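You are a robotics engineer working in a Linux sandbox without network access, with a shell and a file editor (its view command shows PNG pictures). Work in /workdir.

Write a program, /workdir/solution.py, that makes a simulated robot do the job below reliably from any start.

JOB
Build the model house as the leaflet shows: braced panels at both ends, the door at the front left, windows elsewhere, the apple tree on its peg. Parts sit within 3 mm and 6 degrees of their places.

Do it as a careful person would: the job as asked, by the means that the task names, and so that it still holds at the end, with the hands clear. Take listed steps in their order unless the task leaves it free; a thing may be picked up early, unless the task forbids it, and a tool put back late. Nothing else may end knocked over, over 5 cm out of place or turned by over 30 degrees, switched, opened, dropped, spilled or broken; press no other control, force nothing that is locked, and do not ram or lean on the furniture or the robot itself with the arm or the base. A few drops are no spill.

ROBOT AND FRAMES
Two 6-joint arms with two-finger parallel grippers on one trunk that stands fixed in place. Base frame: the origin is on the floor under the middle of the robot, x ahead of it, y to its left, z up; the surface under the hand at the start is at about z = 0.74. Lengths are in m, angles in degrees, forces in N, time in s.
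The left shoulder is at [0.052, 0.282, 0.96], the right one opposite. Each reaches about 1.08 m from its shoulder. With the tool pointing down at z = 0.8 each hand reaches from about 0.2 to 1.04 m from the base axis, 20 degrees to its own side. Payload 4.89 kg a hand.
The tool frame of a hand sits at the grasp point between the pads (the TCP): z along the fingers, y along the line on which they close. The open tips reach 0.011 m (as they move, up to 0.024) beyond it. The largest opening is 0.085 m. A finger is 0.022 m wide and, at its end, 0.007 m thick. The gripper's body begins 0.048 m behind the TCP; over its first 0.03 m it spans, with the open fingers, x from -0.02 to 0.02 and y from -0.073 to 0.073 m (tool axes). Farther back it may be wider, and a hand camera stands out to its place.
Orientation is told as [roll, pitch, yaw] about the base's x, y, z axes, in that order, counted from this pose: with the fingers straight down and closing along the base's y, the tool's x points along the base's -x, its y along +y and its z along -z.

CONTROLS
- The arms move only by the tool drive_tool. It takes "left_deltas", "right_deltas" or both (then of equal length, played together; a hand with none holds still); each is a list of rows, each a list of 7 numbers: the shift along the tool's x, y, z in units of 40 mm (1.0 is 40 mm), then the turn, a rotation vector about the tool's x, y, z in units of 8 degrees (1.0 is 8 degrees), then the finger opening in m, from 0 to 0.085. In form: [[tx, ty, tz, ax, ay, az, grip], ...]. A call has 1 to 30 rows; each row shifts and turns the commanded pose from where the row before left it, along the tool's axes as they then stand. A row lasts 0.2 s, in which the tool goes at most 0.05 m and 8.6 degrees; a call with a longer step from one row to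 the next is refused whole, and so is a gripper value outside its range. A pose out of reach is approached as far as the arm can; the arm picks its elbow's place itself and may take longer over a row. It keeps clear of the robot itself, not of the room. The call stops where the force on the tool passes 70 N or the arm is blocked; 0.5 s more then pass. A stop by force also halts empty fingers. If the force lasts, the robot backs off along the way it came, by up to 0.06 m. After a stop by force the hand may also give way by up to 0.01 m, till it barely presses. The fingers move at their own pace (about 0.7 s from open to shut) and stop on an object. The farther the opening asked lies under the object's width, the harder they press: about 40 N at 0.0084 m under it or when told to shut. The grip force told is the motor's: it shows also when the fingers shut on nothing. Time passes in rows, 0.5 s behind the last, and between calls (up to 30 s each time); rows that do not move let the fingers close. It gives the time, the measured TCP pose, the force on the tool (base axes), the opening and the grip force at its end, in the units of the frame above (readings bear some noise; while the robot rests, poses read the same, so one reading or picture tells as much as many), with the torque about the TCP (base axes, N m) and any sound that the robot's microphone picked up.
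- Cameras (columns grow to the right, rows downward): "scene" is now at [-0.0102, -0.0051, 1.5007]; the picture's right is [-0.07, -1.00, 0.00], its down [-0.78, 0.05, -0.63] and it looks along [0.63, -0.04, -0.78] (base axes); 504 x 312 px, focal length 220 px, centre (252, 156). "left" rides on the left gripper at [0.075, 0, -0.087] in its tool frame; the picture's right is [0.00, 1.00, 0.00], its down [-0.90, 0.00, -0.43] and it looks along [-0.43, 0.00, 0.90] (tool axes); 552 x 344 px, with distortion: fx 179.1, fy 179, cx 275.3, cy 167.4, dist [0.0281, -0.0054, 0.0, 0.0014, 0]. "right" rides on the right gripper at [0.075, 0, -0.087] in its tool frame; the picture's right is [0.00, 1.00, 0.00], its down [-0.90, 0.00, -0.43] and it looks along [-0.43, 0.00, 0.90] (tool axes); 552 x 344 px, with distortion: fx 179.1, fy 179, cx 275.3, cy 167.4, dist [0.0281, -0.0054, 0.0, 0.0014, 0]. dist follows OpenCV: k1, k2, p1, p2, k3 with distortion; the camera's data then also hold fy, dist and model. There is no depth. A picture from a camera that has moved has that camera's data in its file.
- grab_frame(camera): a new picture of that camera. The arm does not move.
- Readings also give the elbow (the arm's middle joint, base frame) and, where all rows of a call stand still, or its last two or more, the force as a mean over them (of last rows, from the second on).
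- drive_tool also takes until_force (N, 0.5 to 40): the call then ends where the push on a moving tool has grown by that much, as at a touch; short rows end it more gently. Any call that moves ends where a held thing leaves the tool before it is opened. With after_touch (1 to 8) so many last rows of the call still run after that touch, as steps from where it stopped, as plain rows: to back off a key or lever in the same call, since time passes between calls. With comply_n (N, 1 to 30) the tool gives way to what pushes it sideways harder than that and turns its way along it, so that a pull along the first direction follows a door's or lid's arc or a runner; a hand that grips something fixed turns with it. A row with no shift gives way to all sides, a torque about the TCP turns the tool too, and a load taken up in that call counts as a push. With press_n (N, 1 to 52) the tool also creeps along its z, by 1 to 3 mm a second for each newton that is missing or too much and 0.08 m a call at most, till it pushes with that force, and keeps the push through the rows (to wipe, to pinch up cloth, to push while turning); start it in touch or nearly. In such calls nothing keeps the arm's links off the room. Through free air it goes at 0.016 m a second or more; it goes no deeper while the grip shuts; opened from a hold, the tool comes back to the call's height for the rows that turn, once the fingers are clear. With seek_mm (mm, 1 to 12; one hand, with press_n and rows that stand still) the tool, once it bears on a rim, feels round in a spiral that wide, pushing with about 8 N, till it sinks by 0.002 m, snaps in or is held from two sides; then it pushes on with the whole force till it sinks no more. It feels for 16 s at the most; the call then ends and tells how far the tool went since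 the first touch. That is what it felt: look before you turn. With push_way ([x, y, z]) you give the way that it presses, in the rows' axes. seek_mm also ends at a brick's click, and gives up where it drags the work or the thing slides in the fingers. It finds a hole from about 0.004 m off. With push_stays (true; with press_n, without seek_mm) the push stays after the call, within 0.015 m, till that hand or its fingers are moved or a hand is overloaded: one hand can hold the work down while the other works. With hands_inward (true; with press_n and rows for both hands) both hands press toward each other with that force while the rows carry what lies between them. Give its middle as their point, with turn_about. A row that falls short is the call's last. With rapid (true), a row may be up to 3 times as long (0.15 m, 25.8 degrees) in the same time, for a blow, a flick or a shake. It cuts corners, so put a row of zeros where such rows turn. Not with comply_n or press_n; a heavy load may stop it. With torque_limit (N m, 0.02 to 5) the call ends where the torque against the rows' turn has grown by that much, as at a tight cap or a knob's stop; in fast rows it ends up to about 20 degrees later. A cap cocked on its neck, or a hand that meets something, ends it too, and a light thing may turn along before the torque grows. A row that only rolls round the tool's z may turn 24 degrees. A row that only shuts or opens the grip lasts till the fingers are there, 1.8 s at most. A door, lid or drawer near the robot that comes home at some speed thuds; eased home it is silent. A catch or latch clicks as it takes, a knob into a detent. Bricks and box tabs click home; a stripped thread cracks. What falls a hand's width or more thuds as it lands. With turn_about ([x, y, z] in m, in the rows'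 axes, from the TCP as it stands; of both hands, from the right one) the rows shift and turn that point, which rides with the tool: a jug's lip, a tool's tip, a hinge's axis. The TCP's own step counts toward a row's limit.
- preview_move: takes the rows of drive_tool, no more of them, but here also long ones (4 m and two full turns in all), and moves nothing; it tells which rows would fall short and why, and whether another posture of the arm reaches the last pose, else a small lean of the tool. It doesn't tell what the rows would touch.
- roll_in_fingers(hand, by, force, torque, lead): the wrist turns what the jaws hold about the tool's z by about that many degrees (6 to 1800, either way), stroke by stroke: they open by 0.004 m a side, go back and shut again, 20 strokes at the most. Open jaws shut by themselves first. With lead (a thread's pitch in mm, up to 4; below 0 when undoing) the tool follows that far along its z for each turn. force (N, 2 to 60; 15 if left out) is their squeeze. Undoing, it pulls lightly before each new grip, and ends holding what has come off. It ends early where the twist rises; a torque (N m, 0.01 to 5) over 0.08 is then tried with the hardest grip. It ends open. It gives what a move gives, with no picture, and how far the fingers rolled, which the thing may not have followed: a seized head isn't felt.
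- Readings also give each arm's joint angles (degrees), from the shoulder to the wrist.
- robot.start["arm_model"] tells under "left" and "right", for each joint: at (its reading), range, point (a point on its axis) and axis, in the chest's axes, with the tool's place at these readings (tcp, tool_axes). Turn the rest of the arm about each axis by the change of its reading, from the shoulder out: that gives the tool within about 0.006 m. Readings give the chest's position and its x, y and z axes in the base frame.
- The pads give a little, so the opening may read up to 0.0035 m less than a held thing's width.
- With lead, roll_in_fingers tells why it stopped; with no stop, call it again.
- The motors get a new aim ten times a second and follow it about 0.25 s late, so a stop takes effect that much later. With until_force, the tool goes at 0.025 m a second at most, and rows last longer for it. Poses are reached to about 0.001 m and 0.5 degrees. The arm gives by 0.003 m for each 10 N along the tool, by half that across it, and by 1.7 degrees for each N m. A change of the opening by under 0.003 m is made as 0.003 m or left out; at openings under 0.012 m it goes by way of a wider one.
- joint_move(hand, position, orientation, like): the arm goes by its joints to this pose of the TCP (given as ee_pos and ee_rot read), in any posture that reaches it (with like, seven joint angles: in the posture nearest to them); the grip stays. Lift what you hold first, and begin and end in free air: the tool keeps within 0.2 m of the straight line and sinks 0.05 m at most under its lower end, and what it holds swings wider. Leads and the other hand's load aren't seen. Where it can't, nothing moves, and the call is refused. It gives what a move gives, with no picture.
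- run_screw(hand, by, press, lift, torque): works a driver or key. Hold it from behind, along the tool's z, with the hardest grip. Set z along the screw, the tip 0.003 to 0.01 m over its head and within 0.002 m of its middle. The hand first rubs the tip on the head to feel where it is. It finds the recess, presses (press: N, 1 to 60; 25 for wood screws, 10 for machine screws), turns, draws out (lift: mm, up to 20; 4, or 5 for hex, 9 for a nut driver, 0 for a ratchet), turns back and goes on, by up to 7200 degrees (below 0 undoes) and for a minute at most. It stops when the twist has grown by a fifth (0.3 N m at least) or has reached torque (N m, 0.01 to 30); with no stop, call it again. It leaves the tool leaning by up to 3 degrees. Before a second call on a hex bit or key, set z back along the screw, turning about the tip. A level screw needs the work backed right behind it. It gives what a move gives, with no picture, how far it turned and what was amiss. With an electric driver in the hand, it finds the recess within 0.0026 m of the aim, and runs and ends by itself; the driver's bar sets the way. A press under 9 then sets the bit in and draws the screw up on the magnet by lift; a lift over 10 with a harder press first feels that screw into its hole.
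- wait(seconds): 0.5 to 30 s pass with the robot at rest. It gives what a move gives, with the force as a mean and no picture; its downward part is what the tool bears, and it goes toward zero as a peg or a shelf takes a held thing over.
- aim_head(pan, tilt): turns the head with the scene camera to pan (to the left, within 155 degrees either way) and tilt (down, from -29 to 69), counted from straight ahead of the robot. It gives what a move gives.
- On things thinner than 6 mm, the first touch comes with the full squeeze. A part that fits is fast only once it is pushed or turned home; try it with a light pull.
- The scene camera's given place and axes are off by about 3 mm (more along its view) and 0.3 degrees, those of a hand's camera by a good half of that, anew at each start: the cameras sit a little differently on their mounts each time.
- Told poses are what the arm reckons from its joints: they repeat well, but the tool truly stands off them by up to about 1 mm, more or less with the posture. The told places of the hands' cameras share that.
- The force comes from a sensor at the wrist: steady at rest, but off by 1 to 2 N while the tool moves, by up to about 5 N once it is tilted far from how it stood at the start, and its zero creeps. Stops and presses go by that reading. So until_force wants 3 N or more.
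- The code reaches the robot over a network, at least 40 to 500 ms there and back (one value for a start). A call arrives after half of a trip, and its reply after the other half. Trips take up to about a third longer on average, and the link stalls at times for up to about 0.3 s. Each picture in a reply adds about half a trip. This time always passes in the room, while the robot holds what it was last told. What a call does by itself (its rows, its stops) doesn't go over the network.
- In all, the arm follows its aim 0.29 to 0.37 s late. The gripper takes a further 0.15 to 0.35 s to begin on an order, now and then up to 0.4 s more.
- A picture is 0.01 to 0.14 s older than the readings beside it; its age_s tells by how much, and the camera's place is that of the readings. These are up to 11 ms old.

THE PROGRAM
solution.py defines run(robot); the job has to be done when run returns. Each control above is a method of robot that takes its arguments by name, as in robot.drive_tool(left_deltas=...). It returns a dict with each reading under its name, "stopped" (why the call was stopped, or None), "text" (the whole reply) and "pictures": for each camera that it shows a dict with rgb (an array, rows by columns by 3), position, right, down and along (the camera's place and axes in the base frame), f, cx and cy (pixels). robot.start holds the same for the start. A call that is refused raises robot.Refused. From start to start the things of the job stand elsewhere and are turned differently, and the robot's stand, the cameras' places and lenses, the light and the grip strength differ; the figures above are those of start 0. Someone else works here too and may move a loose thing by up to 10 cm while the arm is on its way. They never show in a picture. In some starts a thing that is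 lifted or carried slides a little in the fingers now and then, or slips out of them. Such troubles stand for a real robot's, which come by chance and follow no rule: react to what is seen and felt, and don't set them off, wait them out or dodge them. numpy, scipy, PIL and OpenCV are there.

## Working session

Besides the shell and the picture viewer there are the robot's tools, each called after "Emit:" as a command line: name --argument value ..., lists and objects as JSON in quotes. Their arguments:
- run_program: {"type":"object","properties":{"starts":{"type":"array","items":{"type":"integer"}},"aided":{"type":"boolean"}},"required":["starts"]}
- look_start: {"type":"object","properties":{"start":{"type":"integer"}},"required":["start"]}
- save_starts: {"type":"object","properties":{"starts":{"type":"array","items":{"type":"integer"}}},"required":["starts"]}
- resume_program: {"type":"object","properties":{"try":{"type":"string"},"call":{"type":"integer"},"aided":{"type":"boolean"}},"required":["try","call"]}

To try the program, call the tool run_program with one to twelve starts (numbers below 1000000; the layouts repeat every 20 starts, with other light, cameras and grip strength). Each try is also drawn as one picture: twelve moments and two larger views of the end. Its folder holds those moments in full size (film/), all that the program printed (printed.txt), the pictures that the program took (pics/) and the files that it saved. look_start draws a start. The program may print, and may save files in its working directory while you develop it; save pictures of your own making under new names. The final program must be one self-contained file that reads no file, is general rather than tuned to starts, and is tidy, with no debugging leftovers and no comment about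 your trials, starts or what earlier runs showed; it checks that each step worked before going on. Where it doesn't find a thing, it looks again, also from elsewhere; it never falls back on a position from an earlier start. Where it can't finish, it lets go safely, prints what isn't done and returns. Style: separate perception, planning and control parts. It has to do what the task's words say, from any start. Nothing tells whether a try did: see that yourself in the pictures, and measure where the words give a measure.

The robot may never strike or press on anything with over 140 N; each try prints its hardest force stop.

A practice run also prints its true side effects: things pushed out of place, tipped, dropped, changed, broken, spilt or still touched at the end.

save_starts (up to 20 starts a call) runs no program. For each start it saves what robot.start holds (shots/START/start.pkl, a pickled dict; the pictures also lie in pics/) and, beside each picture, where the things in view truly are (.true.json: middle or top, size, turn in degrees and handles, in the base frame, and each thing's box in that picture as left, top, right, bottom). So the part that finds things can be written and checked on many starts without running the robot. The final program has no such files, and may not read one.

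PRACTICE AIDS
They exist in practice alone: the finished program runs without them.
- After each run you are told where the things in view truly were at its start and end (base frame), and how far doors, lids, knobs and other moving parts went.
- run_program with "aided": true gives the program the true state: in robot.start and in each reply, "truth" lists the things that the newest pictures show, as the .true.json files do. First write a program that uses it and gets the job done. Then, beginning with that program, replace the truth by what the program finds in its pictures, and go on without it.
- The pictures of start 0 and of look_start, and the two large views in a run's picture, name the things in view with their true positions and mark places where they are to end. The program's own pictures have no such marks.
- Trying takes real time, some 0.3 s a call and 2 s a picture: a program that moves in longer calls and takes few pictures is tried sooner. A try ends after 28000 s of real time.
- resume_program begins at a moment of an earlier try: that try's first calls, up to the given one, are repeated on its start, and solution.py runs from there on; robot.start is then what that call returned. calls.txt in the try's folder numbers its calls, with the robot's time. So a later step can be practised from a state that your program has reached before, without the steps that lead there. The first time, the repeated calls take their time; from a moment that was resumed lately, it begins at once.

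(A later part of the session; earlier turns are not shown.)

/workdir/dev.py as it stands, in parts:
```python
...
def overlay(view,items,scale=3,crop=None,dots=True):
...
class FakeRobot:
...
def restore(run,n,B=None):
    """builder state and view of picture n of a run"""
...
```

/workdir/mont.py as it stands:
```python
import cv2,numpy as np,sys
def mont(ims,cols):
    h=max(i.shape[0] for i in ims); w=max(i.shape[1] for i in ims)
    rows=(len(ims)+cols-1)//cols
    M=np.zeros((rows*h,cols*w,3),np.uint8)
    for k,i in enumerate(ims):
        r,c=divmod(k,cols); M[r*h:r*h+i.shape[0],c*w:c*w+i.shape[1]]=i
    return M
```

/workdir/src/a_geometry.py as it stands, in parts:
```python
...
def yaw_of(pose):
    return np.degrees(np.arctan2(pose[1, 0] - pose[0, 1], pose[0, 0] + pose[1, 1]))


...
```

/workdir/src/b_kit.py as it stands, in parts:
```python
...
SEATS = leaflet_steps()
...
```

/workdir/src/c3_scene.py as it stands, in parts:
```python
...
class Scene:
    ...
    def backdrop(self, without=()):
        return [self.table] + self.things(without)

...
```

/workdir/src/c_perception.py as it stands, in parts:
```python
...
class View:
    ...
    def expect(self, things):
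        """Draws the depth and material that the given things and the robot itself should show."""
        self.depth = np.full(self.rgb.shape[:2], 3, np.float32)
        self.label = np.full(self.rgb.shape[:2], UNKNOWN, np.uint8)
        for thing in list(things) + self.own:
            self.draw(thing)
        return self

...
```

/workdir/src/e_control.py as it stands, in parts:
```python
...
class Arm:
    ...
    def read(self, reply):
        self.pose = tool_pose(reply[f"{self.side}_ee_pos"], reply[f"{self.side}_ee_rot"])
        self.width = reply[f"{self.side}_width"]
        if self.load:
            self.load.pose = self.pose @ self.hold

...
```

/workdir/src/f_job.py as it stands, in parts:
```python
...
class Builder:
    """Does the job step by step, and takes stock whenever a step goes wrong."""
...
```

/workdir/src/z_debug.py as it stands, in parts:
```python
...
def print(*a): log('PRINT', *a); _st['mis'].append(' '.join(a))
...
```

Emit:
run_program --starts '[19,36,37,31]' --aided true

```text
start 19: the program ran to its end; ended at 1116 s after 493 calls; force stops 0; side effects: none; picture: runs/019_start19/film.png
truly, at the start (base frame, m): slate base middle [0.514, -0.034, 0.755], turned 161.0 degrees; grooved post middle [0.845, -0.03, 0.783], turned 21.0 degrees; grooved post middle [0.518, -0.221, 0.783], turned 6.0 degrees; grooved post middle [0.44, -0.247, 0.783], turned -149.0 degrees; grooved post middle [0.786, -0.454, 0.783], turned 130.0 degrees; grooved post middle [0.824, -0.178, 0.783], turned 69.0 degrees; grooved post middle [0.435, -0.351, 0.783], turned 111.0 degrees; braced panel middle [0.765, -0.35, 0.779], turned -90.0 degrees; braced panel middle [0.815, -0.26, 0.779], turned -90.0 degrees; window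 panel middle [0.815, -0.35, 0.779], turned -90.0 degrees; window panel middle [0.715, -0.35, 0.779], turned -90.0 degrees; window panel middle [0.765, -0.26, 0.779], turned -90.0 degrees; door panel middle [0.715, -0.26, 0.779], turned -90.0 degrees; loft floor middle [0.515, 0.236, 0.752], turned 29.0 degrees; gable middle [0.656, -0.427, 0.771], turned -81.0 degrees; gable middle [0.752, -0.536, 0.771], turned -66.0 degrees
truly, at the end (base frame, m): slate base middle [0.514, -0.034, 0.755], turned 161.0 degrees; grooved post middle [0.591, -0.1, 0.801], turned -19.0 degrees; grooved post middle [0.518, -0.076, 0.801], turned -109.0 degrees; grooved post middle [0.471, 0.021, 0.801], turned 161.0 degrees; grooved post middle [0.446, -0.051, 0.801], turned 161.0 degrees; braced panel middle [0.459, -0.015, 0.803], turned -108.0 degrees; window panel middle [0.482, -0.064, 0.803], turned -19.0 degrees; window panel middle [0.554, -0.088, 0.803], turned -19.0 degrees; loft floor middle [0.53, -0.04, 0.849], turned -19.0 degrees; thatched roof middle [0.53, -0.04, 0.889], turned 161.0 degrees; chimney middle [0.604, -0.066, 0.948], turned -19.0 degrees; chimney middle [0.456, -0.016, 0.948], turned -19.0 degrees; iris strip middle [0.531, -0.041, 0.94], turned 161.0 degrees; apple tree middle [0.426, 0.051, 0.794], turned 35.0 degrees
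0 mishaps; ['The house is built.'] seated 20 real 1012

start 36: the program ran to its end; ended at 1345 s after 549 calls; force stops 0; side effects: none; picture: runs/019_start36/film.png
truly, at the start (base frame, m): slate base middle [0.555, -0.084, 0.755], turned -4.0 degrees; grooved post middle [0.56, -0.288, 0.783], turned -62.0 degrees; grooved post middle [0.536, -0.44, 0.783], turned -125.0 degrees; grooved post middle [0.511, -0.221, 0.783], turned 166.0 degrees; grooved post middle [0.375, -0.353, 0.783], turned -138.0 degrees; grooved post middle [0.846, -0.368, 0.783], turned -30.0 degrees; grooved post middle [0.725, -0.266, 0.783], turned -56.0 degrees; braced panel middle [0.662, -0.436, 0.779], turned -94.0 degrees; braced panel middle [0.719, -0.35, 0.779], turned -94.0 degrees; window panel middle [0.712, -0.44, 0.779], turned -94.0 degrees; window panel middle [0.613, -0.432, 0.779], turned -94.0 degrees; window panel middle [0.669, -0.346, 0.779], turned -94.0 degrees; door panel middle [0.619, -0.343, 0.779], turned -94.0 degrees; loft floor middle [0.55, 0.134, 0.752], turned 1.0 degrees; gable middle [0.578, -0.574, 0.771], turned -107.0 degrees; gable middle [0.846, -0.576, 0.771], turned -83.0 degrees
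truly, at the end (base frame, m): slate base middle [0.555, -0.084, 0.755], turned -4.0 degrees; grooved post middle [0.534, -0.12, 0.801], turned -95.0 degrees; grooved post middle [0.464, -0.038, 0.801], turned 176.0 degrees; grooved post middle [0.458, -0.114, 0.801], turned -94.0 degrees; grooved post middle [0.61, -0.126, 0.801], turned -3.0 degrees; braced panel middle [0.462, -0.076, 0.803], turned -94.0 degrees; window panel middle [0.572, -0.124, 0.803], turned -4.0 degrees; door panel middle [0.497, -0.117, 0.803], turned -5.0 degrees; loft floor middle [0.538, -0.082, 0.849], turned -4.0 degrees; thatched roof middle [0.536, -0.081, 0.889], turned 176.0 degrees; chimney middle [0.458, -0.075, 0.948], turned 175.0 degrees; chimney middle [0.614, -0.086, 0.948], turned 85.0 degrees; iris strip middle [0.535, -0.08, 0.94], turned -4.0 degrees; apple tree middle [0.661, -0.143, 0.794], turned -64.0 degrees
3 mishaps; ['The house is built.'] seated 20 real 1153

start 37: the program ran to its end; ended at 1376 s after 571 calls; force stops 0; side effects: none; picture: runs/019_start37/film.png
truly, at the start (base frame, m): slate base middle [0.571, -0.009, 0.755], turned -92.0 degrees; grooved post middle [0.442, -0.298, 0.783], turned 54.0 degrees; grooved post middle [0.541, -0.494, 0.783], turned 163.0 degrees; grooved post middle [0.331, -0.27, 0.783], turned 97.0 degrees; grooved post middle [0.747, 0.008, 0.783], turned -86.0 degrees; grooved post middle [0.745, -0.156, 0.783], turned 40.0 degrees; grooved post middle [0.502, -0.312, 0.783], turned -156.0 degrees; braced panel middle [0.677, -0.33, 0.779], turned -85.0 degrees; braced panel middle [0.718, -0.235, 0.779], turned -85.0 degrees; window panel middle [0.727, -0.325, 0.779], turned -85.0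 degrees; window panel middle [0.627, -0.334, 0.779], turned -85.0 degrees; window panel middle [0.669, -0.24, 0.779], turned -85.0 degrees; door panel middle [0.619, -0.245, 0.779], turned -85.0 degrees; loft floor middle [0.342, 0.195, 0.752], turned 2.0 degrees; gable middle [0.544, -0.425, 0.771], turned -69.0 degrees; gable middle [0.754, -0.413, 0.771], turned -85.0 degrees
truly, at the end (base frame, m): slate base middle [0.571, -0.009, 0.755], turned -92.0 degrees; grooved post middle [0.535, 0.085, 0.801], turned 88.0 degrees; grooved post middle [0.533, 0.009, 0.801], turned 179.0 degrees; grooved post middle [0.531, -0.067, 0.801], turned -92.0 degrees; grooved post middle [0.607, -0.069, 0.801], turned 178.0 degrees; braced panel middle [0.57, -0.068, 0.803], turned -2.0 degrees; window panel middle [0.533, -0.029, 0.803], turned -92.0 degrees; door panel middle [0.534, 0.047, 0.803], turned -92.0 degrees; loft floor middle [0.572, 0.007, 0.849], turned -92.0 degrees; gable middle [0.57, -0.069, 0.874], turned -91.0 degrees; thatched roof middle [0.572, 0.007, 0.889], turned -91.0 degrees; chimney middle [0.57, -0.071, 0.948], turned -2.0 degrees; chimney middle [0.574, 0.085, 0.948], turned -2.0 degrees; iris strip middle [0.572, 0.007, 0.94], turned -92.0 degrees; apple tree middle [0.516, -0.118, 0.794], turned -100.0 degrees
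2 mishaps; ['The house is built.'] seated 20 real 1178

start 31: the program ran to its end; ended at 1215 s after 494 calls; force stops 0; side effects: none; picture: runs/019_start31/film.png
truly, at the start (base frame, m): slate base middle [0.523, -0.064, 0.755], turned 8.0 degrees; grooved post middle [0.552, -0.587, 0.783], turned 89.0 degrees; grooved post middle [0.527, -0.34, 0.783], turned -113.0 degrees; grooved post middle [0.83, -0.377, 0.783], turned 44.0 degrees; grooved post middle [0.768, -0.417, 0.783], turned -96.0 degrees; grooved post middle [0.516, -0.197, 0.783], turned 2.0 degrees; grooved post middle [0.581, -0.285, 0.783], turned -120.0 degrees; braced panel middle [0.686, -0.315, 0.779], turned -92.0 degrees; braced panel middle [0.738, -0.226, 0.779], turned -92.0 degrees; window panel middle [0.736, -0.316, 0.779], turned -92.0 degrees; window panel middle [0.636, -0.313, 0.779], turned -92.0 degrees; window panel middle [0.688, -0.225, 0.779], turned -92.0 degrees; door panel middle [0.639, -0.223, 0.779], turned -92.0 degrees; loft floor middle [0.559, 0.201, 0.752], turned 69.0 degrees; gable middle [0.486, -0.396, 0.771], turned -109.0 degrees; gable middle [0.579, -0.523, 0.771], turned -72.0 degrees
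truly, at the end (base frame, m): slate base middle [0.523, -0.064, 0.755], turned 8.0 degrees; grooved post middle [0.586, -0.094, 0.801], turned -172.0 degrees; grooved post middle [0.576, -0.018, 0.801], turned -82.0 degrees; grooved post middle [0.51, -0.104, 0.801], turned 98.0 degrees; grooved post middle [0.435, -0.114, 0.801], turned -82.0 degrees; grooved post middle [0.425, -0.038, 0.801], turned 8.0 degrees; braced panel middle [0.58, -0.055, 0.803], turned -83.0 degrees; braced panel middle [0.43, -0.077, 0.803], turned -82.0 degrees; window panel middle [0.548, -0.098, 0.803], turned 8.0 degrees; door panel middle [0.473, -0.109, 0.803], turned 8.0 degrees; loft floor middle [0.506, -0.066, 0.849], turned 8.0 degrees; gable middle [0.431, -0.076, 0.874], turned 7.0 degrees; thatched roof middle [0.506, -0.066, 0.889], turned -173.0 degrees; chimney middle [0.429, -0.076, 0.948], turned 8.0 degrees; chimney middle [0.584, -0.056, 0.948], turned -82.0 degrees; iris strip middle [0.506, -0.066, 0.94], turned -173.0 degrees
1 mishaps; ['The house is built.'] seated 20 real 1062
```

```bash
cd /workdir; for s in 19 36 37 31; do echo == $s; grep "PRINT\|ROOF\|FINAL\|SLID\|DO adjust" runs/019_start$s/log.txt | cut -c1-260; done
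```

```text
== 19
 351.1   SLID p50 [ 1.    0.26 18.27] [-0.1   3.07  0.03] w0.0220 [0.5  0.65] e0.66 TRUE [ 3.3 -1.3  0.2] y0 t4
 357.0   SLID p51 [-8.9  -0.56 -1.75] [ 0.18 -6.98 -0.01] w0.0220 [0.58 0.59] e0.77 TRUE [ 0.8  0.1 -1.2] y0 t6
 861.7 ROOF d[1.2 0.4 0.0|0.0 0.0 179.5]
 861.7 DO adjust 15 roof right g[ 0.  0. 92.] w18 lean 0>0  p118 real 802
 912.6 ROOF d[0.5 0.5 0.0|0.0 0.0 180.0]
1028.1   SLID p140 [-0.87 -0.27  2.58] [ 0.04 -0.98 -0.01] w0.0245 [0.66 0.8 ] e0.90 
1106.4 FINAL po:0.6/0 po:0.2/1 po:0.3/0 po:0.9/0 po:0.3/0 po:0.6/0 br:1.7/0 br:1.4/1 wi:0.4/0 wi:0.5/1 wi:0.5/0 do:0.5/0 lo:0.5/0 ga:1.4/0 ga:0.3/0 ro:0.9/0 ri:1.3/0 ch:1.5/0 ch:1.1/0 ap:0.4/0
1106.4 PRINT The house is built.
== 36
 851.9 ROOF d[1.2 0.5 0.0|0.0 0.0 179.7]
 851.9 DO adjust 15 roof right g[ 0.  0. 92.] w18 lean 0>0  p112 real 769
 909.4 ROOF d[-0.2 1.3 0.0|0.0 0.0 179.9]
1004.7 PRINT Looking again: the roof is not where it should be.
1054.1 PRINT Looking again: the roof is not where it should be.
1209.2 PRINT Looking again: the ridge strip is not where it should be.
1336.5 FINAL po:0.5/0 po:0.5/0 po:0.8/1 po:0.2/0 po:0.3/0 po:0.6/1 br:1.0/0 br:0.5/0 wi:0.8/0 wi:1.3/0 wi:1.3/0 do:1.0/0 lo:0.7/0 ga:0.8/0 ga:0.5/0 ro:2.0/0 ch:1.8/1 ch:1.8/2 ap:0.1/0 ri:2.6/0
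1336.5 PRINT The house is built.
== 37
 395.1 PRINT Looking again: the post slipped out of the fingers.
 524.1 PRINT Looking again: the post slipped out of the fingers.
1070.7 ROOF d[1.3 0.0 0.0|0.0 0.0 0.1]
1070.7 DO adjust 15 roof left g[ 0.  0. 92.] w18 lean 0>0  p140 real 954
1139.7 ROOF d[0.5 0.3 0.0|0.0 0.0 0.1]
1183.5 ROOF d[0.6 0.3 0.0|0.0 0.0 0.0]
1366.4 FINAL po:0.9/1 po:0.0/0 po:0.8/1 po:0.5/0 po:0.6/1 po:1.0/0 br:0.6/0 br:1.1/0 wi:0.4/0 wi:0.6/0 wi:0.5/0 do:0.2/0 lo:1.0/0 ga:1.0/0 ga:0.6/0 ro:0.9/0 ri:1.1/1 ch:0.9/1 ch:1.3/1 ap:0.4/0
1366.4 PRINT The house is built.
== 31
 524.8   SLID p72 [-0.97 -0.05  7.6 ] [-0.07 -0.85 -0.05] w0.0120 [0.27 0.28] e0.89 TRUE [-0.3 -0.1  1.9] y0 t2
 884.6 ROOF d[0.3 0.0 -0.0|0.0 0.0 179.8]
1039.3 PRINT Looking again: the fingers did not close on the apple tree as planned.
1205.8 FINAL po:0.6/1 po:0.5/0 po:0.6/0 po:0.3/0 po:0.3/0 po:0.3/0 br:0.6/1 br:1.7/0 wi:0.3/0 wi:0.8/0 wi:0.8/0 do:0.2/1 lo:0.5/0 ga:0.6/0 ga:0.4/0 ro:0.8/0 ri:0.8/1 ch:1.1/0 ch:1.0/0 ap:0.6/0
1205.8 PRINT The house is built.
```

View /workdir/runs/019_start36/film.png

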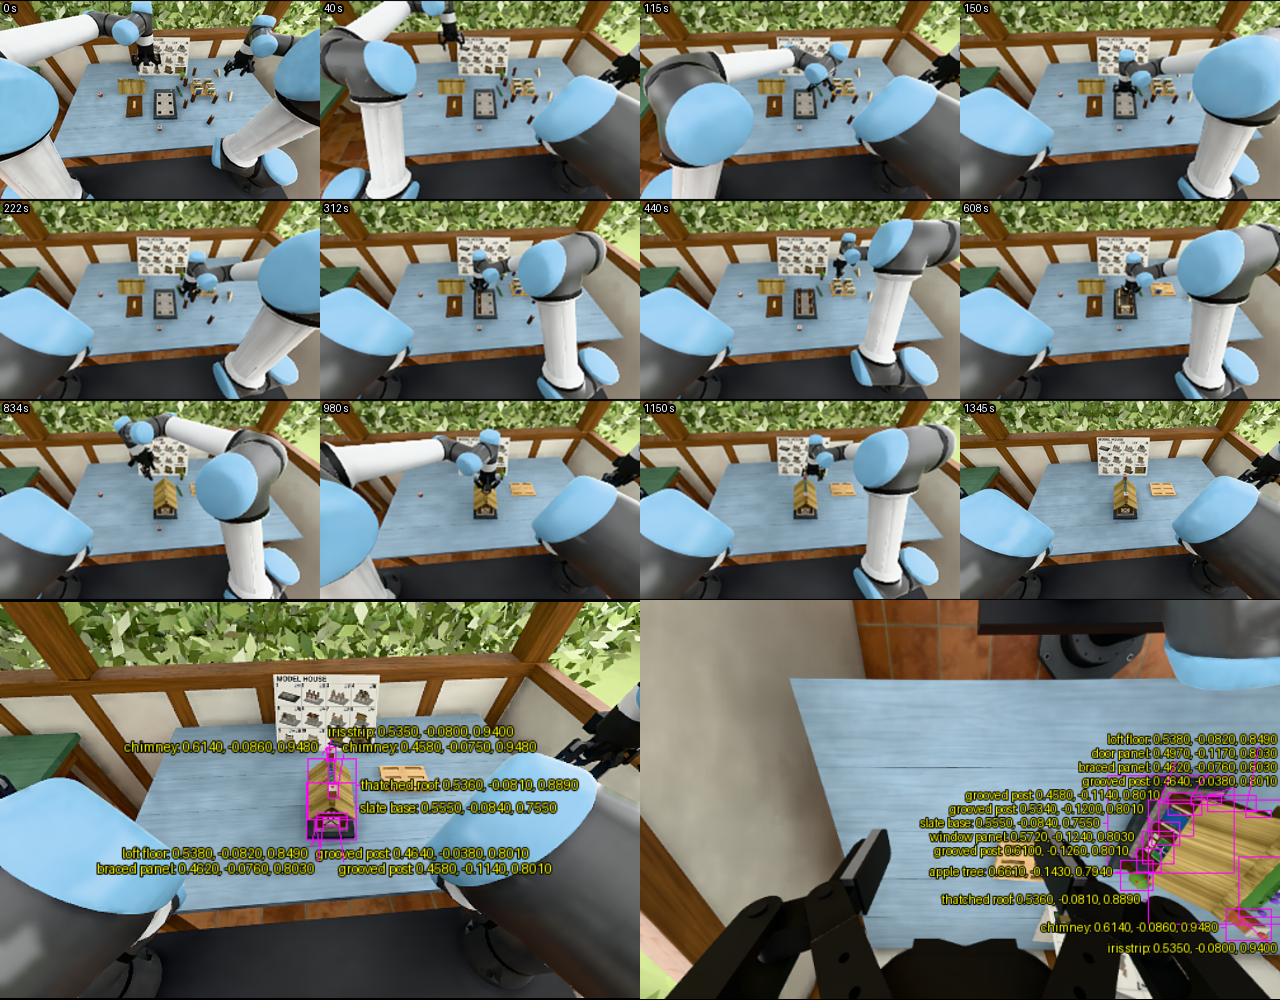

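```bash
cd /workdir; awk '$1>760' runs/019_start36/log.txt | cut -c1-175 | head -120
```

```text
 763.3   held p102 [ 0.16 -0.41  0.01] [ 0.14  0.01 -0.18] w0.0140 [0.33 0.33] e0.96 TRUE [-0.6  0.3  0.4] y-0 t0
 763.3   follow base True p102 d[0.3 -0.2 0.0|0.0 0.0 0.0] [0.54 0.58] e0.98 TRUE [-0.1  0.3  0. ] y-0 t0
 768.1   lower d[-0.9 0.3 -0.5|0.1 0.2 0.1] F [0.2, 0.2, 1.7] [0.01, 0.02, 0.02]
 771.1   follow base True p103 d[-0.2 -0.0 0.0|0.0 0.0 -0.1] [0.54 0.58] e0.99 TRUE [0.2 0.3 0. ] y-0 t0
 771.1   follow gable True p103 d[-0.4 -0.4 0.0|0.0 0.0 0.5] [0.38 0.38] e0.96 TRUE [ 0.3 -0.5 -0.3] y-0 t0
 771.1 DO install 15 roof left g[ 0.  0. 92.] w18 lean 0>0  p103 real 708
 786.5   follow base True p104 d[-0.5 1.3 0.0|0.0 0.0 -0.6] [0.15 0.19] e0.94 TRUE [ 0.6 -0.8  0. ] y1 t0
 786.5   follow gable True p104 d[0.2 -0.7 0.0|0.0 0.0 -0.2] [0.41 0.41] e0.96 TRUE [ 0.9 -1.1 -0.3] y0 t0
 786.5   follow gable True p104 d[0.1 0.8 0.0|0.0 0.0 -0.4] [0.81 1.11] e0.87 TRUE [ 0.9 -0.3 -0.3] y1 t0
 796.0   follow roof True p106 d[-1.8 -0.7 -0.0|-0.0 0.0 -0.3] [1.5  1.72] e0.91 
 805.9   held p107 [1.67 0.52 0.03] [0.   0.35 0.41] w0.0180 [0.52 0.63] e0.94 
 805.9   follow base True p107 d[0.0 0.0 0.0|0.0 0.0 0.0] [0. 0.] e0.50 TRUE [ 0.6 -0.8  0. ] y1 t0
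 812.6   lower d[-0.7 -0.1 -0.3|-0.1 -0.2 0.0] F [-0.3, 1.0, -2.2] [-0.17, -0.04, 0.02]
 815.3   follow base True p108 d[0.0 0.0 0.0|0.0 0.0 0.0] [0. 0.] e0.50 TRUE [ 0.6 -0.8  0. ] y1 t0
 815.3   follow roof True p108 d[-1.0 -0.0 0.0|0.0 0.0 -0.0] [0.67 0.75] e0.90 
 851.9   follow base True p112 d[0.5 -0.9 0.0|0.0 0.0 0.9] [1.45 1.66] e0.89 TRUE [ 0.1 -0.1  0. ] y-0 t0
 851.9   follow roof True p112 d[-0.2 0.0 0.0|0.0 0.0 -0.1] [3.11 3.46] e0.85 
 851.9 ROOF d[1.2 0.5 0.0|0.0 0.0 179.7]
 851.9 DO adjust 15 roof right g[ 0.  0. 92.] w18 lean 0>0  p112 real 769
 863.7   follow base True p114 d[-0.0 0.4 0.0|0.0 0.0 -0.2] [0.01 0.08] e0.94 TRUE [ 0.1 -0.5  0. ] y-0 t0
 863.7   follow roof True p114 d[0.0 0.2 0.0|0.0 0.0 0.2] [1.56 1.71] e0.89 
 873.4   lower d[-0.6 0.6 0.1|-0.1 0.4 -0.0] F [0.4, 0.1, -1.3] [-0.02, 0.04, 0.0]
 877.7   lower d[0.5 -0.7 0.0|-0.1 -0.1 -0.0] F [0.3, -0.1, -1.4] [-0.01, -0.01, 0.0]
 882.0   lower d[0.2 -0.7 -0.1|-0.1 -0.1 -0.1] F [0.1, 0.0, 0.7] [-0.05, -0.02, -0.03]
 909.4   follow base True p118 d[0.1 -0.4 0.0|0.0 0.0 0.1] [1.49 1.67] e0.90 TRUE [ 0.1 -0.1  0. ] y-0 t0
 909.4   follow roof True p118 d[0.2 -1.0 0.0|0.0 0.0 0.0] [3.1  3.45] e0.86 
 909.4 ROOF d[-0.2 1.3 0.0|0.0 0.0 179.9]
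 909.4 DO install 16 ridge strip right g[ 0.  0. 27.] w16 lean 0>0  p118 real 823
 919.2   follow base True p119 d[0.0 0.0 0.0|0.0 0.0 0.0] [0. 0.] e0.50 TRUE [ 0.1 -0.1  0. ] y-0 t0
 919.2   follow roof True p119 d[0.2 -0.1 0.0|0.0 0.0 -0.0] [0.86 0.93] e0.94 
 928.9   follow ridge strip True p121 d[-2.4 0.0 0.0|0.0 -0.0 0.3] [1.46 2.05] e0.82 
 938.2   held p122 [-0.3   0.13 -0.15] [ 0.09 -0.28 -0.27] w0.0159 [0.63 0.84] e0.79 
 938.2   follow base True p122 d[0.0 0.0 0.0|0.0 0.0 0.0] [0. 0.] e0.50 TRUE [ 0.1 -0.1  0. ] y-0 t0
 943.7   lower d[0.3 0.1 0.2|0.3 -0.0 0.3] F [-0.2, 0.1, 0.6] [-0.05, -0.06, 0.0]
 946.5   follow base True p123 d[0.0 0.0 0.0|0.0 0.0 0.0] [0. 0.] e0.50 TRUE [ 0.1 -0.1  0. ] y-0 t0
 946.5   follow ridge strip True p123 d[0.5 0.1 0.0|0.0 0.0 0.2] [0.61 0.9 ] e0.87 
 946.5 DO install 17 chimney left g[ 0.  0. 35.] w24 lean 0>0  p123 real 858
 960.8   follow base True p124 d[-0.3 0.5 0.0|0.0 0.0 -0.7] [0.2  0.22] e0.97 TRUE [ 0.4 -0.4  0. ] y1 t0
 960.8   follow roof True p124 d[-0.1 0.4 0.0|0.0 0.0 -0.0] [0.63 0.77] e0.88 
 971.0   follow chimney True p126 d[0.7 2.8 -0.0|0.0 -0.0 -0.9] [1.27 1.45] e0.89 
 980.3   held p127 [-0.15  0.44  0.15] [ 0.12 -0.14  0.04] w0.0244 [0.62 0.81] e0.93 
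 980.3   follow base True p127 d[-0.0 -0.2 0.0|0.0 0.0 -0.0] [0.21 0.22] e0.97 TRUE [ 0.4 -0.2  0. ] y1 t0
 984.7   lower d[-0.2 -0.0 7.4|-0.2 0.2 0.1] F [-0.8, 1.2, -0.7] [-0.15, -0.06, 0.0]
 985.8   held p128 [0. 0. 0.] [ 0. -0.  0.] w0.0244 [0.62 0.81] e0.91 
 985.8   follow base True p128 d[-0.3 -0.0 0.0|0.0 0.0 -0.2] [0.21 0.23] e0.98 TRUE [ 0.7 -0.1  0. ] y1 t0
 990.1   lower d[0.3 0.0 7.1|-0.1 0.1 -0.3] F [0.1, 1.0, -1.0] [-0.12, 0.02, -0.01]
 991.2   held p129 [0. 0. 0.] [ 0. -0.  0.] w0.0244 [0.65 0.81] e0.93 
 991.2   follow base True p129 d[0.1 0.1 0.0|0.0 0.0 0.2] [0.21 0.22] e0.98 TRUE [ 0.6 -0.2  0. ] y1 t0
 996.1   lower d[-0.3 -0.1 0.0|-0.1 0.1 0.0] F [-0.5, 0.4, 0.0] [-0.07, -0.05, 0.01]
 999.0   follow base True p130 d[-0.0 -0.0 0.0|0.0 0.0 -0.2] [0.2  0.22] e0.96 TRUE [ 0.6 -0.1  0. ] y1 t0
 999.0   follow chimney True p130 d[-0.1 -0.0 0.0|0.0 0.0 -0.4] [0.66 0.76] e0.84 
 999.0 DO install 18 chimney left g[ 0.  0. 35.] w24 lean 0>0  p130 real 906
1004.7   follow base True p131 d[0.0 0.0 0.0|0.0 0.0 0.0] [0. 0.] e0.50 TRUE [ 0.6 -0.1  0. ] y1 t0
1004.7   follow roof False p131 d[0.2 -1.8 0.0|0.0 0.0 0.2] [0.64 0.71] e0.97 
1004.7 PRINT Looking again: the roof is not where it should be.
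1038.5   follow base True p135 d[0.5 -0.1 0.0|0.0 0.0 0.8] [0.71 0.8 ] e0.96 TRUE [ 0.1 -0.3  0. ] y-0 t0
1038.5   follow rack True p135 d[0.3 -0.6 0.0|0.0 0.0 0.2] [2.01 2.32] e0.89 
1038.5   follow roof True p135 d[-0.5 1.5 0.0|0.0 0.0 -0.1] [2.76 3.11] e0.91 
1038.5 DO install 18 chimney left g[ 0.  0. 41.] w24 lean 0>0  p135 real 931
1054.1   follow base True p136 d[0.1 -0.0 0.0|0.0 0.0 -0.0] [0. 0.] e0.71 TRUE [ 0.1 -0.2  0. ] y-0 t0
1054.1   follow roof False p136 d[1.2 -1.6 0.0|0.0 0.0 -0.6] [0.64 0.72] e0.94 
1054.1 PRINT Looking again: the roof is not where it should be.
1088.5   follow base True p140 d[0.0 0.1 0.0|0.0 0.0 0.1] [0.7  0.79] e0.97 TRUE [ 0.  -0.3  0. ] y-0 t0
1088.5   follow rack True p140 d[0.0 0.2 0.0|0.0 0.0 0.0] [2.03 2.34] e0.89 
1088.5   follow roof True p140 d[-1.1 1.6 0.0|0.0 0.0 0.5] [2.77 3.11] e0.91 
1088.5 DO install 18 chimney left g[ 0.  0. 41.] w24 lean 0>0  p140 real 963
1104.0   follow base True p141 d[-1.2 1.8 0.0|0.0 0.0 -0.6] [0.18 0.27] e0.95 TRUE [ 1.1 -2.   0. ] y0 t0
1104.0   follow roof True p141 d[-0.6 0.2 0.0|0.0 0.0 -0.1] [0.7  0.79] e0.90 
1116.0   follow chimney True p143 d[2.1 2.8 -0.0|0.0 -0.0 -1.3] [1.33 1.51] e0.85 
1126.5   held p144 [ 0.02 -0.36  0.14] [ 0.27 -0.21 -0.05] w0.0248 [0.65 0.8 ] e0.86 
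1126.5   follow base True p144 d[0.1 -0.1 0.0|0.0 0.0 -0.1] [0.17 0.25] e0.98 TRUE [ 1.1 -1.9  0. ] y1 t0
1131.2   lower d[-0.1 0.6 -0.1|0.3 -0.3 0.0] F [-0.9, 0.9, 0.8] [-0.12, -0.12, 0.0]
1133.9   follow base True p145 d[0.0 0.1 0.0|0.0 0.0 -0.1] [0.22 0.27] e0.98 TRUE [ 1.  -1.9  0. ] y1 t0
1133.9   follow chimney True p145 d[-2.1 1.1 0.0|0.0 0.0 -0.3] [0.67 0.76] e0.82 
1133.9 DO install 19 apple tree right g[ 0.  0. 68.] w41 lean 0>0  p145 real 1003
1149.9   follow base True p146 d[0.2 -2.4 0.0|0.0 0.0 0.6] [0.46 0.49] e0.92 TRUE [1.  0.3 0. ] y0 t0
1159.8   follow apple tree True p148 d[1.0 -1.5 -0.0|0.0 0.0 0.0] [1.07 1.77] e0.86 
1169.9   held p149 [ 0.4  -0.08 -0.54] [0.38 0.52 0.  ] w0.0416 [0.6  0.86] e0.62 
1169.9   follow base True p149 d[0.3 -0.3 0.0|0.0 0.0 0.2] [0.31 0.35] e0.96 TRUE [0.8 0.6 0. ] y-0 t0
1175.4   lower d[-0.1 -0.2 0.4|0.0 0.2 0.3] F [0.0, 0.8, 0.3] [-0.07, -0.07, 0.0]
1178.1   follow base True p150 d[-0.3 0.3 0.0|0.0 0.0 -0.1] [0.32 0.39] e0.96 TRUE [1.  0.3 0. ] y-0 t0
1178.1   follow apple tree True p150 d[-0.1 -0.0 0.0|0.0 0.0 0.0] [0.55 0.88] e0.77 
1209.2   follow base True p154 d[0.9 0.5 0.0|0.0 0.0 0.2] [1.33 1.56] e0.89 TRUE [ 0.1 -0.1  0. ] y-0 t0
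1209.2   follow roof True p154 d[2.4 -0.2 0.0|0.0 0.0 -0.1] [2.64 2.97] e0.89 
1209.2   follow ridge strip False p154 d[1.7 -0.1 0.0|0.0 0.0 0.1] [2.84 3.55] e0.85 
1209.2 PRINT Looking again: the ridge strip is not where it should be.
1236.6   follow base True p158 d[0.1 0.3 0.0|0.0 0.0 -0.1] [0.59 0.75] e0.97 TRUE [ 0.  -0.3  0. ] y-0 t0
1236.6   follow rack True p158 d[-0.1 -0.2 0.0|0.0 0.0 -0.0] [1.97 2.28] e0.89 
1236.6   follow ridge strip False p158 d[-0.1 0.3 0.0|0.0 0.0 0.1] [3.12 4.1 ] e0.83 
1236.6 locate ridge strip True p158 (535.1 -81.1 927.7 y-3.6 t0.2) [3.08 4.1 ] e0.85  7s
1271.0 locate ridge strip True p162 (534.9 -81.0 927.7 y176.4 t0.7) [3.14 4.22] e0.74  7s
1271.0   follow base True p162 d[-0.1 0.0 0.0|0.0 0.0 -0.0] [0.28 0.37] e0.95 TRUE [ 0.1 -0.4  0. ] y-0 t0
1271.0   follow rack True p162 d[0.0 -0.0 0.0|0.0 0.0 0.1] [2.25 2.57] e0.95 
1271.0 DO install 16 ridge strip right g[ 0.  0. 27.] w16 lean 1>0  p162 real 1100
1285.7   follow base True p163 d[0.0 0.0 0.0|0.0 0.0 0.0] [0. 0.] e0.50 TRUE [ 0.1 -0.4  0. ] y-0 t0
1285.7   follow roof True p163 d[0.1 0.2 0.0|0.0 0.0 0.2] [0.67 0.75] e0.96 
1295.3   follow ridge strip True p165 d[-0.2 0.3 0.1|1.6 0.3 0.1] [1.52 2.04] e0.86 
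1303.6   held p166 [ 0.22 -0.24  0.21] [-0.15  0.21 -0.12] w0.0159 [0.62 0.84] e0.82 
1303.6   follow base True p166 d[0.0 0.0 0.0|0.0 0.0 0.0] [0. 0.] e0.50 TRUE [ 0.1 -0.4  0. ] y-0 t0
1309.0   lower d[-0.2 -0.3 -0.0|0.1 0.2 -0.0] F [0.1, 0.2, 0.4] [0.0, -0.06, 0.02]
1311.8   follow base True p167 d[0.0 0.0 0.0|0.0 0.0 0.0] [0. 0.] e0.50 TRUE [ 0.1 -0.4  0. ] y-0 t0
1311.8   follow ridge strip True p167 d[-0.2 -0.7 0.0|0.0 0.0 0.1] [0.63 0.9 ] e0.80 
1336.5   follow base True p171 d[-0.1 -0.3 0.0|0.0 0.0 0.1] [1.32 1.57] e0.86 TRUE [ 0.2 -0.2  0. ] y-0 t0
1336.5   follow roof True p171 d[-0.6 -0.2 0.0|0.0 0.0 -0.1] [2.68 2.98] e0.89 
1336.5   follow ridge strip True p171 d[0.1 -0.0 0.0|0.0 0.0 -0.1] [2.83 3.54] e0.83 
1336.5   follow chimney True p171 d[0.2 -0.7 0.0|0.0 0.0 -1.3] [3.09 3.66] e0.84 
1336.5   follow chimney True p171 d[0.3 0.8 0.0|0.0 0.0 -0.1] [2.81 3.35] e0.84 
1336.5   follow apple tree True p171 d[0.1 -0.0 0.0|0.0 0.0 0.0] [1.37 1.99] e0.74 
1336.5 FINAL po:0.5/0 po:0.5/0 po:0.8/1 po:0.2/0 po:0.3/0 po:0.6/1 br:1.0/0 br:0.5/0 wi:0.8/0 wi:1.3/0 wi:1.3/0 do:1.0/0 lo:0.7/0 ga:0.8/0 ga:0.5/0 ro:2.0/0 ch:1.8/1 ch:1.8/2 
1336.5 PRINT The house is built.
```

```bash
cd /workdir; cat src/b_kit.py
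```

```text
# =============================================================================
# The kit and the robot's hand
# =============================================================================

TABLE_Z = 0.74
(TABLE, TIMBER, PLASTER, WOOD, THATCH, GREEN, STONE, SLATE, BRICK, BLUE, PURPLE,
 BLACK, PAPER, UNKNOWN) = range(14)

COLUMNS, ROWS = (-76, 0, 76), (-38, 38)
RACK_COLUMNS, RACK_ROWS, RACK_FLOOR = (-45, 45), (-50, 0, 50), 6
TREE_PEG = (128, -52)


def base_shape():
    peg = lathe([(3.4, 17), (3.4, 27.5), (1.9, 30)], WOOD, TREE_PEG)
    plinth = slotted((192, 116), (17, 30), COLUMNS, ROWS, (23, 23), STONE)
    return Shape([box((-115, 150), 160, (0, 17), SLATE), peg] + plinth)


def rack_shape():
    top = slotted((180, 131.6), (RACK_FLOOR, 15.5), RACK_COLUMNS, RACK_ROWS, (64.6, 15), WOOD)
    return Shape([box(180, 131.6, (0, RACK_FLOOR), WOOD)] + top)


def leaflet_shape():
    board = prism((-210, 210), [(-95, 0), (-91, 0), (59, 261), (56, 263)], PAPER)
    prop = prism((-125, 125), [(83, 0), (86, 0), (-3, 150), (-6, 150)], PAPER)
    return Shape([board, prop, box(420, 190, (0, 3), PAPER)], spacing=0.015)


def post_shape():
    sides = (-10.9, -3.25), (3.25, 10.9)
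    ribs = [box(x, y, (12, 78), TIMBER) for x in sides for y in sides]
    pin = lathe([(3.6, 78), (3.6, 82), (2, 85)], WOOD)
    return Shape([box(21.8, 21.8, (0, 12), TIMBER), box(12, 12, (12, 78), TIMBER), pin] + ribs)


def panel_shape(pattern):
    tongues = [box(x, 4.4, (0, 65.3), WOOD) for x in ((-30.4, -26.2), (26.2, 30.4))]
    beams = [box(52, 14, z, TIMBER) for z in ((0.2, 4.5), (61, 65.1))]
    return Shape([box(52.4, 10.6, (0, 65.3), PLASTER)] + tongues, beams + pattern)


def braced_shape():
    corners = [(-24.5, 4), (-19.5, 4), (24.5, 62), (19.5, 62)]
    return panel_shape([Solid([(s * x, y, z) for x, z in corners for y in (-7, 7)], TIMBER) for s in (-1, 1)])


def window_shape():
    studs = [box(around(x, 4), 14, (4, 21), TIMBER) for x in (-12, 12)]
    return panel_shape(studs + [box(52, 14, (21, 25), TIMBER), box(48, 14, (25, 53), GREEN),
                                box(22, 14, (25, 53), SLATE)])


def door_shape():
    return panel_shape([box(39, 14, (0.2, 55.5), TIMBER), box(30, 14, (0.2, 51), BLUE)])


def loft_shape():
    rims = []
    for side in (-76, 76):
        rims += [box(around(side + x, 4.6), 110, (7.5, 12.6), TIMBER) for x in (-10, 10)]
        rims += [box(around(side, 15.4), around(y, 5), (7.5, 12.6), TIMBER) for y in (-52.5, 52.5)]
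    return Shape([box(180, 110, (0, 7.5), TIMBER), box(59.4, 15.8, (7.5, 24.8), WOOD)] + rims)


def gable_shape():
    studs = [box(16, around(y, 3.6), (0.2, 57 - abs(y)), TIMBER) for y in (-32, -16, 0, 16, 32)]
    outline = [(-49, 0), (49, 0), (49, 11.6), (0, 60.6), (-49, 11.6)]
    return Shape([prism((-6.3, 6.3), outline, PLASTER)], studs + [box(16, 92, (10, 13.6), TIMBER)])


def roof_shape():
    slopes = [prism((-102.5, 102.5), [(s * 74.2, 0), (s * 61.4, 0), (0, 61.6), (0, 74.3)], THATCH) for s in (-1, 1)]
    gussets = [prism(around(x, 6), [(-33, 30), (33, 30), (0, 63)], TIMBER) for x in (-89, 89)]
    pegs = [box(around(x, 6.6), 6.6, (84.5, 94), WOOD) for x in (-78, 78)]
    pegs += [lathe([(2.9, 84.5), (2.9, 91.5)], WOOD, (x, 0)) for x in (-32.2, 32.2)]
    return Shape(slopes + gussets + [box(205, 17.8, (65, 84.5), THATCH)] + pegs)


def ridge_shape():
    flowers = [ball((x, 0, 20.6), 4.4, PURPLE) for x in (-47, -18, -6, 6, 18, 47)]
    return Shape([box(109.6, 16.2, (0, 12), GREEN)] + flowers, spacing=0.003)


def chimney_shape():
    pot = lathe([(5, 34.3), (5, 41.3)], BRICK)
    return Shape([box(22, 22, (0, 31), BRICK), box(24.5, 24.5, (31, 34.3), STONE), pot], spacing=0.003)


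def tree_shape():
    stem = [lathe([(14.2, 0), (14.2, 3)], TIMBER, sides=18), lathe([(7.9, 3), (7.9, 35)], TIMBER)]
    return Shape(stem + [ball((0, 0, 51.7), 21.1, GREEN, rings=11, sides=20)])


class Kind:
    """A sort of thing. It looks the same in so many turns about its upright axis (folds).

    Each jaw is a way to pinch it: the closing direction, the width, and points to aim at.
    """

    def __init__(self, name, shape, folds, jaws=()):
        self.name, self.shape, self.folds = name, shape, folds
        self.jaws = [(unit(np.array(way, float)), width * MM, np.array(aims, float) * MM)
                     for way, width, aims in jaws]


X, Y, Z = np.eye(3)
POST_AIMS = [(0, 0, z) for z in (52, 64, 38, 22)]
PANEL_JAWS = [(Y, 12, [(0, 0, 47), (0, 0, 18), (-14, 0, 32), (14, 0, 32)]),
              (X, 61, [(0, 0, z) for z in (48, 32, 16)]),
              (Z, 65.6, [(x, 0, 32.7) for x in (-12, 0, 12)])]

BASE = Kind("base", base_shape(), 1)
RACK = Kind("rack", rack_shape(), 2)
LEAFLET = Kind("leaflet", leaflet_shape(), 1)
POST = Kind("post", post_shape(), 4, [(X, 22, POST_AIMS), (Y, 22, POST_AIMS)])
BRACED = Kind("braced panel", braced_shape(), 2, PANEL_JAWS)
WINDOW = Kind("window panel", window_shape(), 2, PANEL_JAWS)
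DOOR = Kind("door panel", door_shape(), 2, PANEL_JAWS)
LOFT = Kind("loft floor", loft_shape(), 2, [
    (Y, 16, [(0, 0, 20)]), (X, 59.6, [(0, 0, 20)]),
    (Z, 7.7, [(x, y, 3.8) for x in (-45, 0, 45) for y in (-42, 42)])])
GABLE = Kind("gable", gable_shape(), 2, [
    (X, 14, [(0, 0, 36), (0, -18, 24), (0, 18, 24), (0, 0, 14)]), (Z, 60.6, [(0, 0, 30.3)]),
    (Y + Z, 77.5, [(0, -21.6, 27.4)]), (Z - Y, 77.5, [(0, 21.6, 27.4)])])
ROOF = Kind("roof", roof_shape(), 2, [(Y, 18, [(x, 0, 78) for x in (0, -15, 15)])] + [
    (s * Y + Z, 9, [(0, s * 54, 13.9), (-88, s * 50, 17.9), (88, s * 50, 17.9)]) for s in (-1, 1)])
RIDGE = Kind("ridge strip", ridge_shape(), 2, [
    (Y, 16, [(x, 0, 8.6) for x in (0, -32, 32, -44, 44)]), (Z, 25, [(x, 0, 12.5) for x in (0, -12, 12)])])
CHIMNEY = Kind("chimney", chimney_shape(), 4, [(X, 24.5, [(0, 0, 27)]), (Y, 24.5, [(0, 0, 27)]),
                                               (Z, 41.3, [(0, 0, 20.6)])])
TREE = Kind("apple tree", tree_shape(), 12, [(turn(Z, a) @ X, 41.4, [(0, 0, 51.7)]) for a in range(0, 180, 30)])
PANELS = (BRACED, WINDOW, DOOR)


class Seat:
    """A part's place in the base's frame, the seats that hold it, and how deep it slides into them."""

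    def __init__(self, kind, x, y, z, entry, on=(), yaw=0):
        self.kind, self.entry, self.on = kind, entry * MM, list(on)
        self.pose = upright(x * MM, y * MM, z * MM, yaw)


def leaflet_steps():
    """All seats in the leaflet's order. The front is the side of the tree's peg, toward -y."""
    left, middle, right = COLUMNS
    front, back = ROWS
    posts = {(x, y): Seat(POST, x, y, 18, 12) for y in (back, front) for x in COLUMNS}
    walls = [Seat(BRACED, x, 0, 30, 66, [posts[x, front], posts[x, back]], yaw=90) for x in (left, right)]
    for kind, x, y in ((WINDOW, left, back), (WINDOW, right, back), (WINDOW, right, front), (DOOR, left, front)):
        walls.append(Seat(kind, x / 2, y, 30, 66, [posts[x, y], posts[middle, y]]))
    loft = Seat(LOFT, 0, 0, 96, 7, posts.values())
    gables = [Seat(GABLE, x, 0, 104, 5, [loft]) for x in (left, right)]
    roof = Seat(ROOF, 0, 0, 103, 32, gables)
    top = [Seat(RIDGE, 0, 0, 187.5, 7, [roof])] + [Seat(CHIMNEY, x, 0, 187.5, 9.5, [roof]) for x in (-78, 78)]
    return [*posts.values(), *walls, loft, *gables, roof, *top, Seat(TREE, *TREE_PEG, 18, 12)]


SEATS = leaflet_steps()
SLOTS = [upright(x * MM, y * MM, RACK_FLOOR * MM) for x in RACK_COLUMNS for y in RACK_ROWS]


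def finger_tip(opening):
    """How far the pads reach beyond the tool's point, in millimetres."""
    return min(24.0, 11.0 + np.sqrt(57.15 ** 2 - (opening / MM / 2 - 5.2) ** 2) - 43.3)


@functools.cache
def hand_shape(opening):
    """The gripper up to the wrist, in the tool's frame."""
    half, tip = opening / MM / 2, finger_tip(opening)
    knuckle = 62 + 11 * opening / 0.085
    solids = [box(40, 75, (-80, -48), BLACK), lathe([(40, -78), (40, -200)], BLACK)]
    for s in (-1, 1):
        pad = [(half, tip), (half + 7, tip), (half + 8, tip - 38), (half, tip - 38)]
        link = [(half + 7, tip - 18), (half + 29, tip - 46), (half + 7, tip - 48)]
        inner = [(half + 2, tip - 38), (half + 16, tip - 46), (22, -85), (8, -78)]
        outer = [(half + 29, tip - 40), (half + 18, tip - 46), (knuckle, -78), (30, -100)]
        solids += [prism((-w, w), [(s * y, z) for y, z in outline], BLACK)
                   for w, outline in ((11, pad), (9, link), (20, inner), (12, outer))]
    return Shape(solids, spacing=0.006)


CAMERA_AT = np.array([0.075, 0.0, -0.087])
CAMERA_HOUSING = Shape([box((35, 97), 36, (-122, -74), BLACK)], spacing=0.006)
```

```bash
cd /workdir; grep "mount" runs/019_start*/log.txt | cut -c1-150; cat > t_36.py <<'E'
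exec(open('/workdir/dev.py').read())
B=Builder(FakeRobot(16)); s=B.scene
ims=[]
for n in (124,131,136,141):
    v=restore('019_start36',n,B); v.expect(s.backdrop([s.base]))
    roof=s.seated[SEATS[15]]
    a=overlay(v,[(s.base.shape,s.base.pose)],2)
    v.expect(s.backdrop([roof])); b=overlay(v,[(roof.shape,roof.pose)],2)
    a=np.where((b!=cv2.resize(np.clip(v.rgb,0,255).astype(np.uint8)[:,:,::-1],None,fx=2,fy=2,interpolation=cv2.INTER_CUBIC)).any(-1,keepdims=True),b,a)
    ims.append(a[40:560,200:900]); print(n,v.arm,v.state['arms'][v.arm][0][:3,3],yaw_of(v.state['arms'][v.arm][0]))
cv2.imwrite('v/a.png',np.vstack([np.hstack(ims[:2]),np.hstack(ims[2:])]))
E
python t_36.py
```

```text
runs/019_start19/log.txt: 110.2 mount 7 d[1.9 -0.3 -3.1|0.0 0.0 -0.1] (530.2 -39.9 740.0 y161.2 t0.0)
runs/019_start19/log.txt: 165.2 mount 7 d[-0.6 -1.4 0.7|-0.2 0.0 -0.3] (530.7 -40.3 740.0 y161.4 t0.0)
runs/019_start31/log.txt: 114.9 mount 7 d[1.7 1.1 1.1|-0.3 0.1 -0.2] (506.1 -66.2 740.0 y7.7 t0.0)
runs/019_start31/log.txt: 170.2 mount 7 d[-0.2 0.3 -4.4|-0.2 0.4 -0.3] (505.6 -66.4 740.0 y7.7 t0.0)
runs/019_start36/log.txt: 115.3 mount 7 d[1.1 -1.3 -1.4|-0.2 0.0 0.2] (537.0 -81.3 740.0 y-4.6 t0.0)
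runs/019_start36/log.txt: 171.5 mount 7 d[-1.7 -1.7 -1.3|-0.0 0.2 -0.2] (537.7 -82.7 740.0 y-3.9 t0.0)
runs/019_start37/log.txt: 112.4 mount 7 d[1.5 -0.6 0.3|-0.3 -0.0 0.2] (571.8 8.1 740.0 y-91.9 t0.0)
runs/019_start37/log.txt: 166.3 mount 7 d[0.6 -0.5 -2.9|-0.3 0.2 0.1] (571.6 7.8 740.0 y-91.7 t0.0)
124 1 [ 0.46 -0.08  1.01] 176.00000000025244
131 1 [ 0.61 -0.09  1.01] -4.600000000039226
136 1 [ 0.62 -0.09  1.02] -57.23006744748076
141 1 [ 0.62 -0.09  1.02] -93.89999999709337
```

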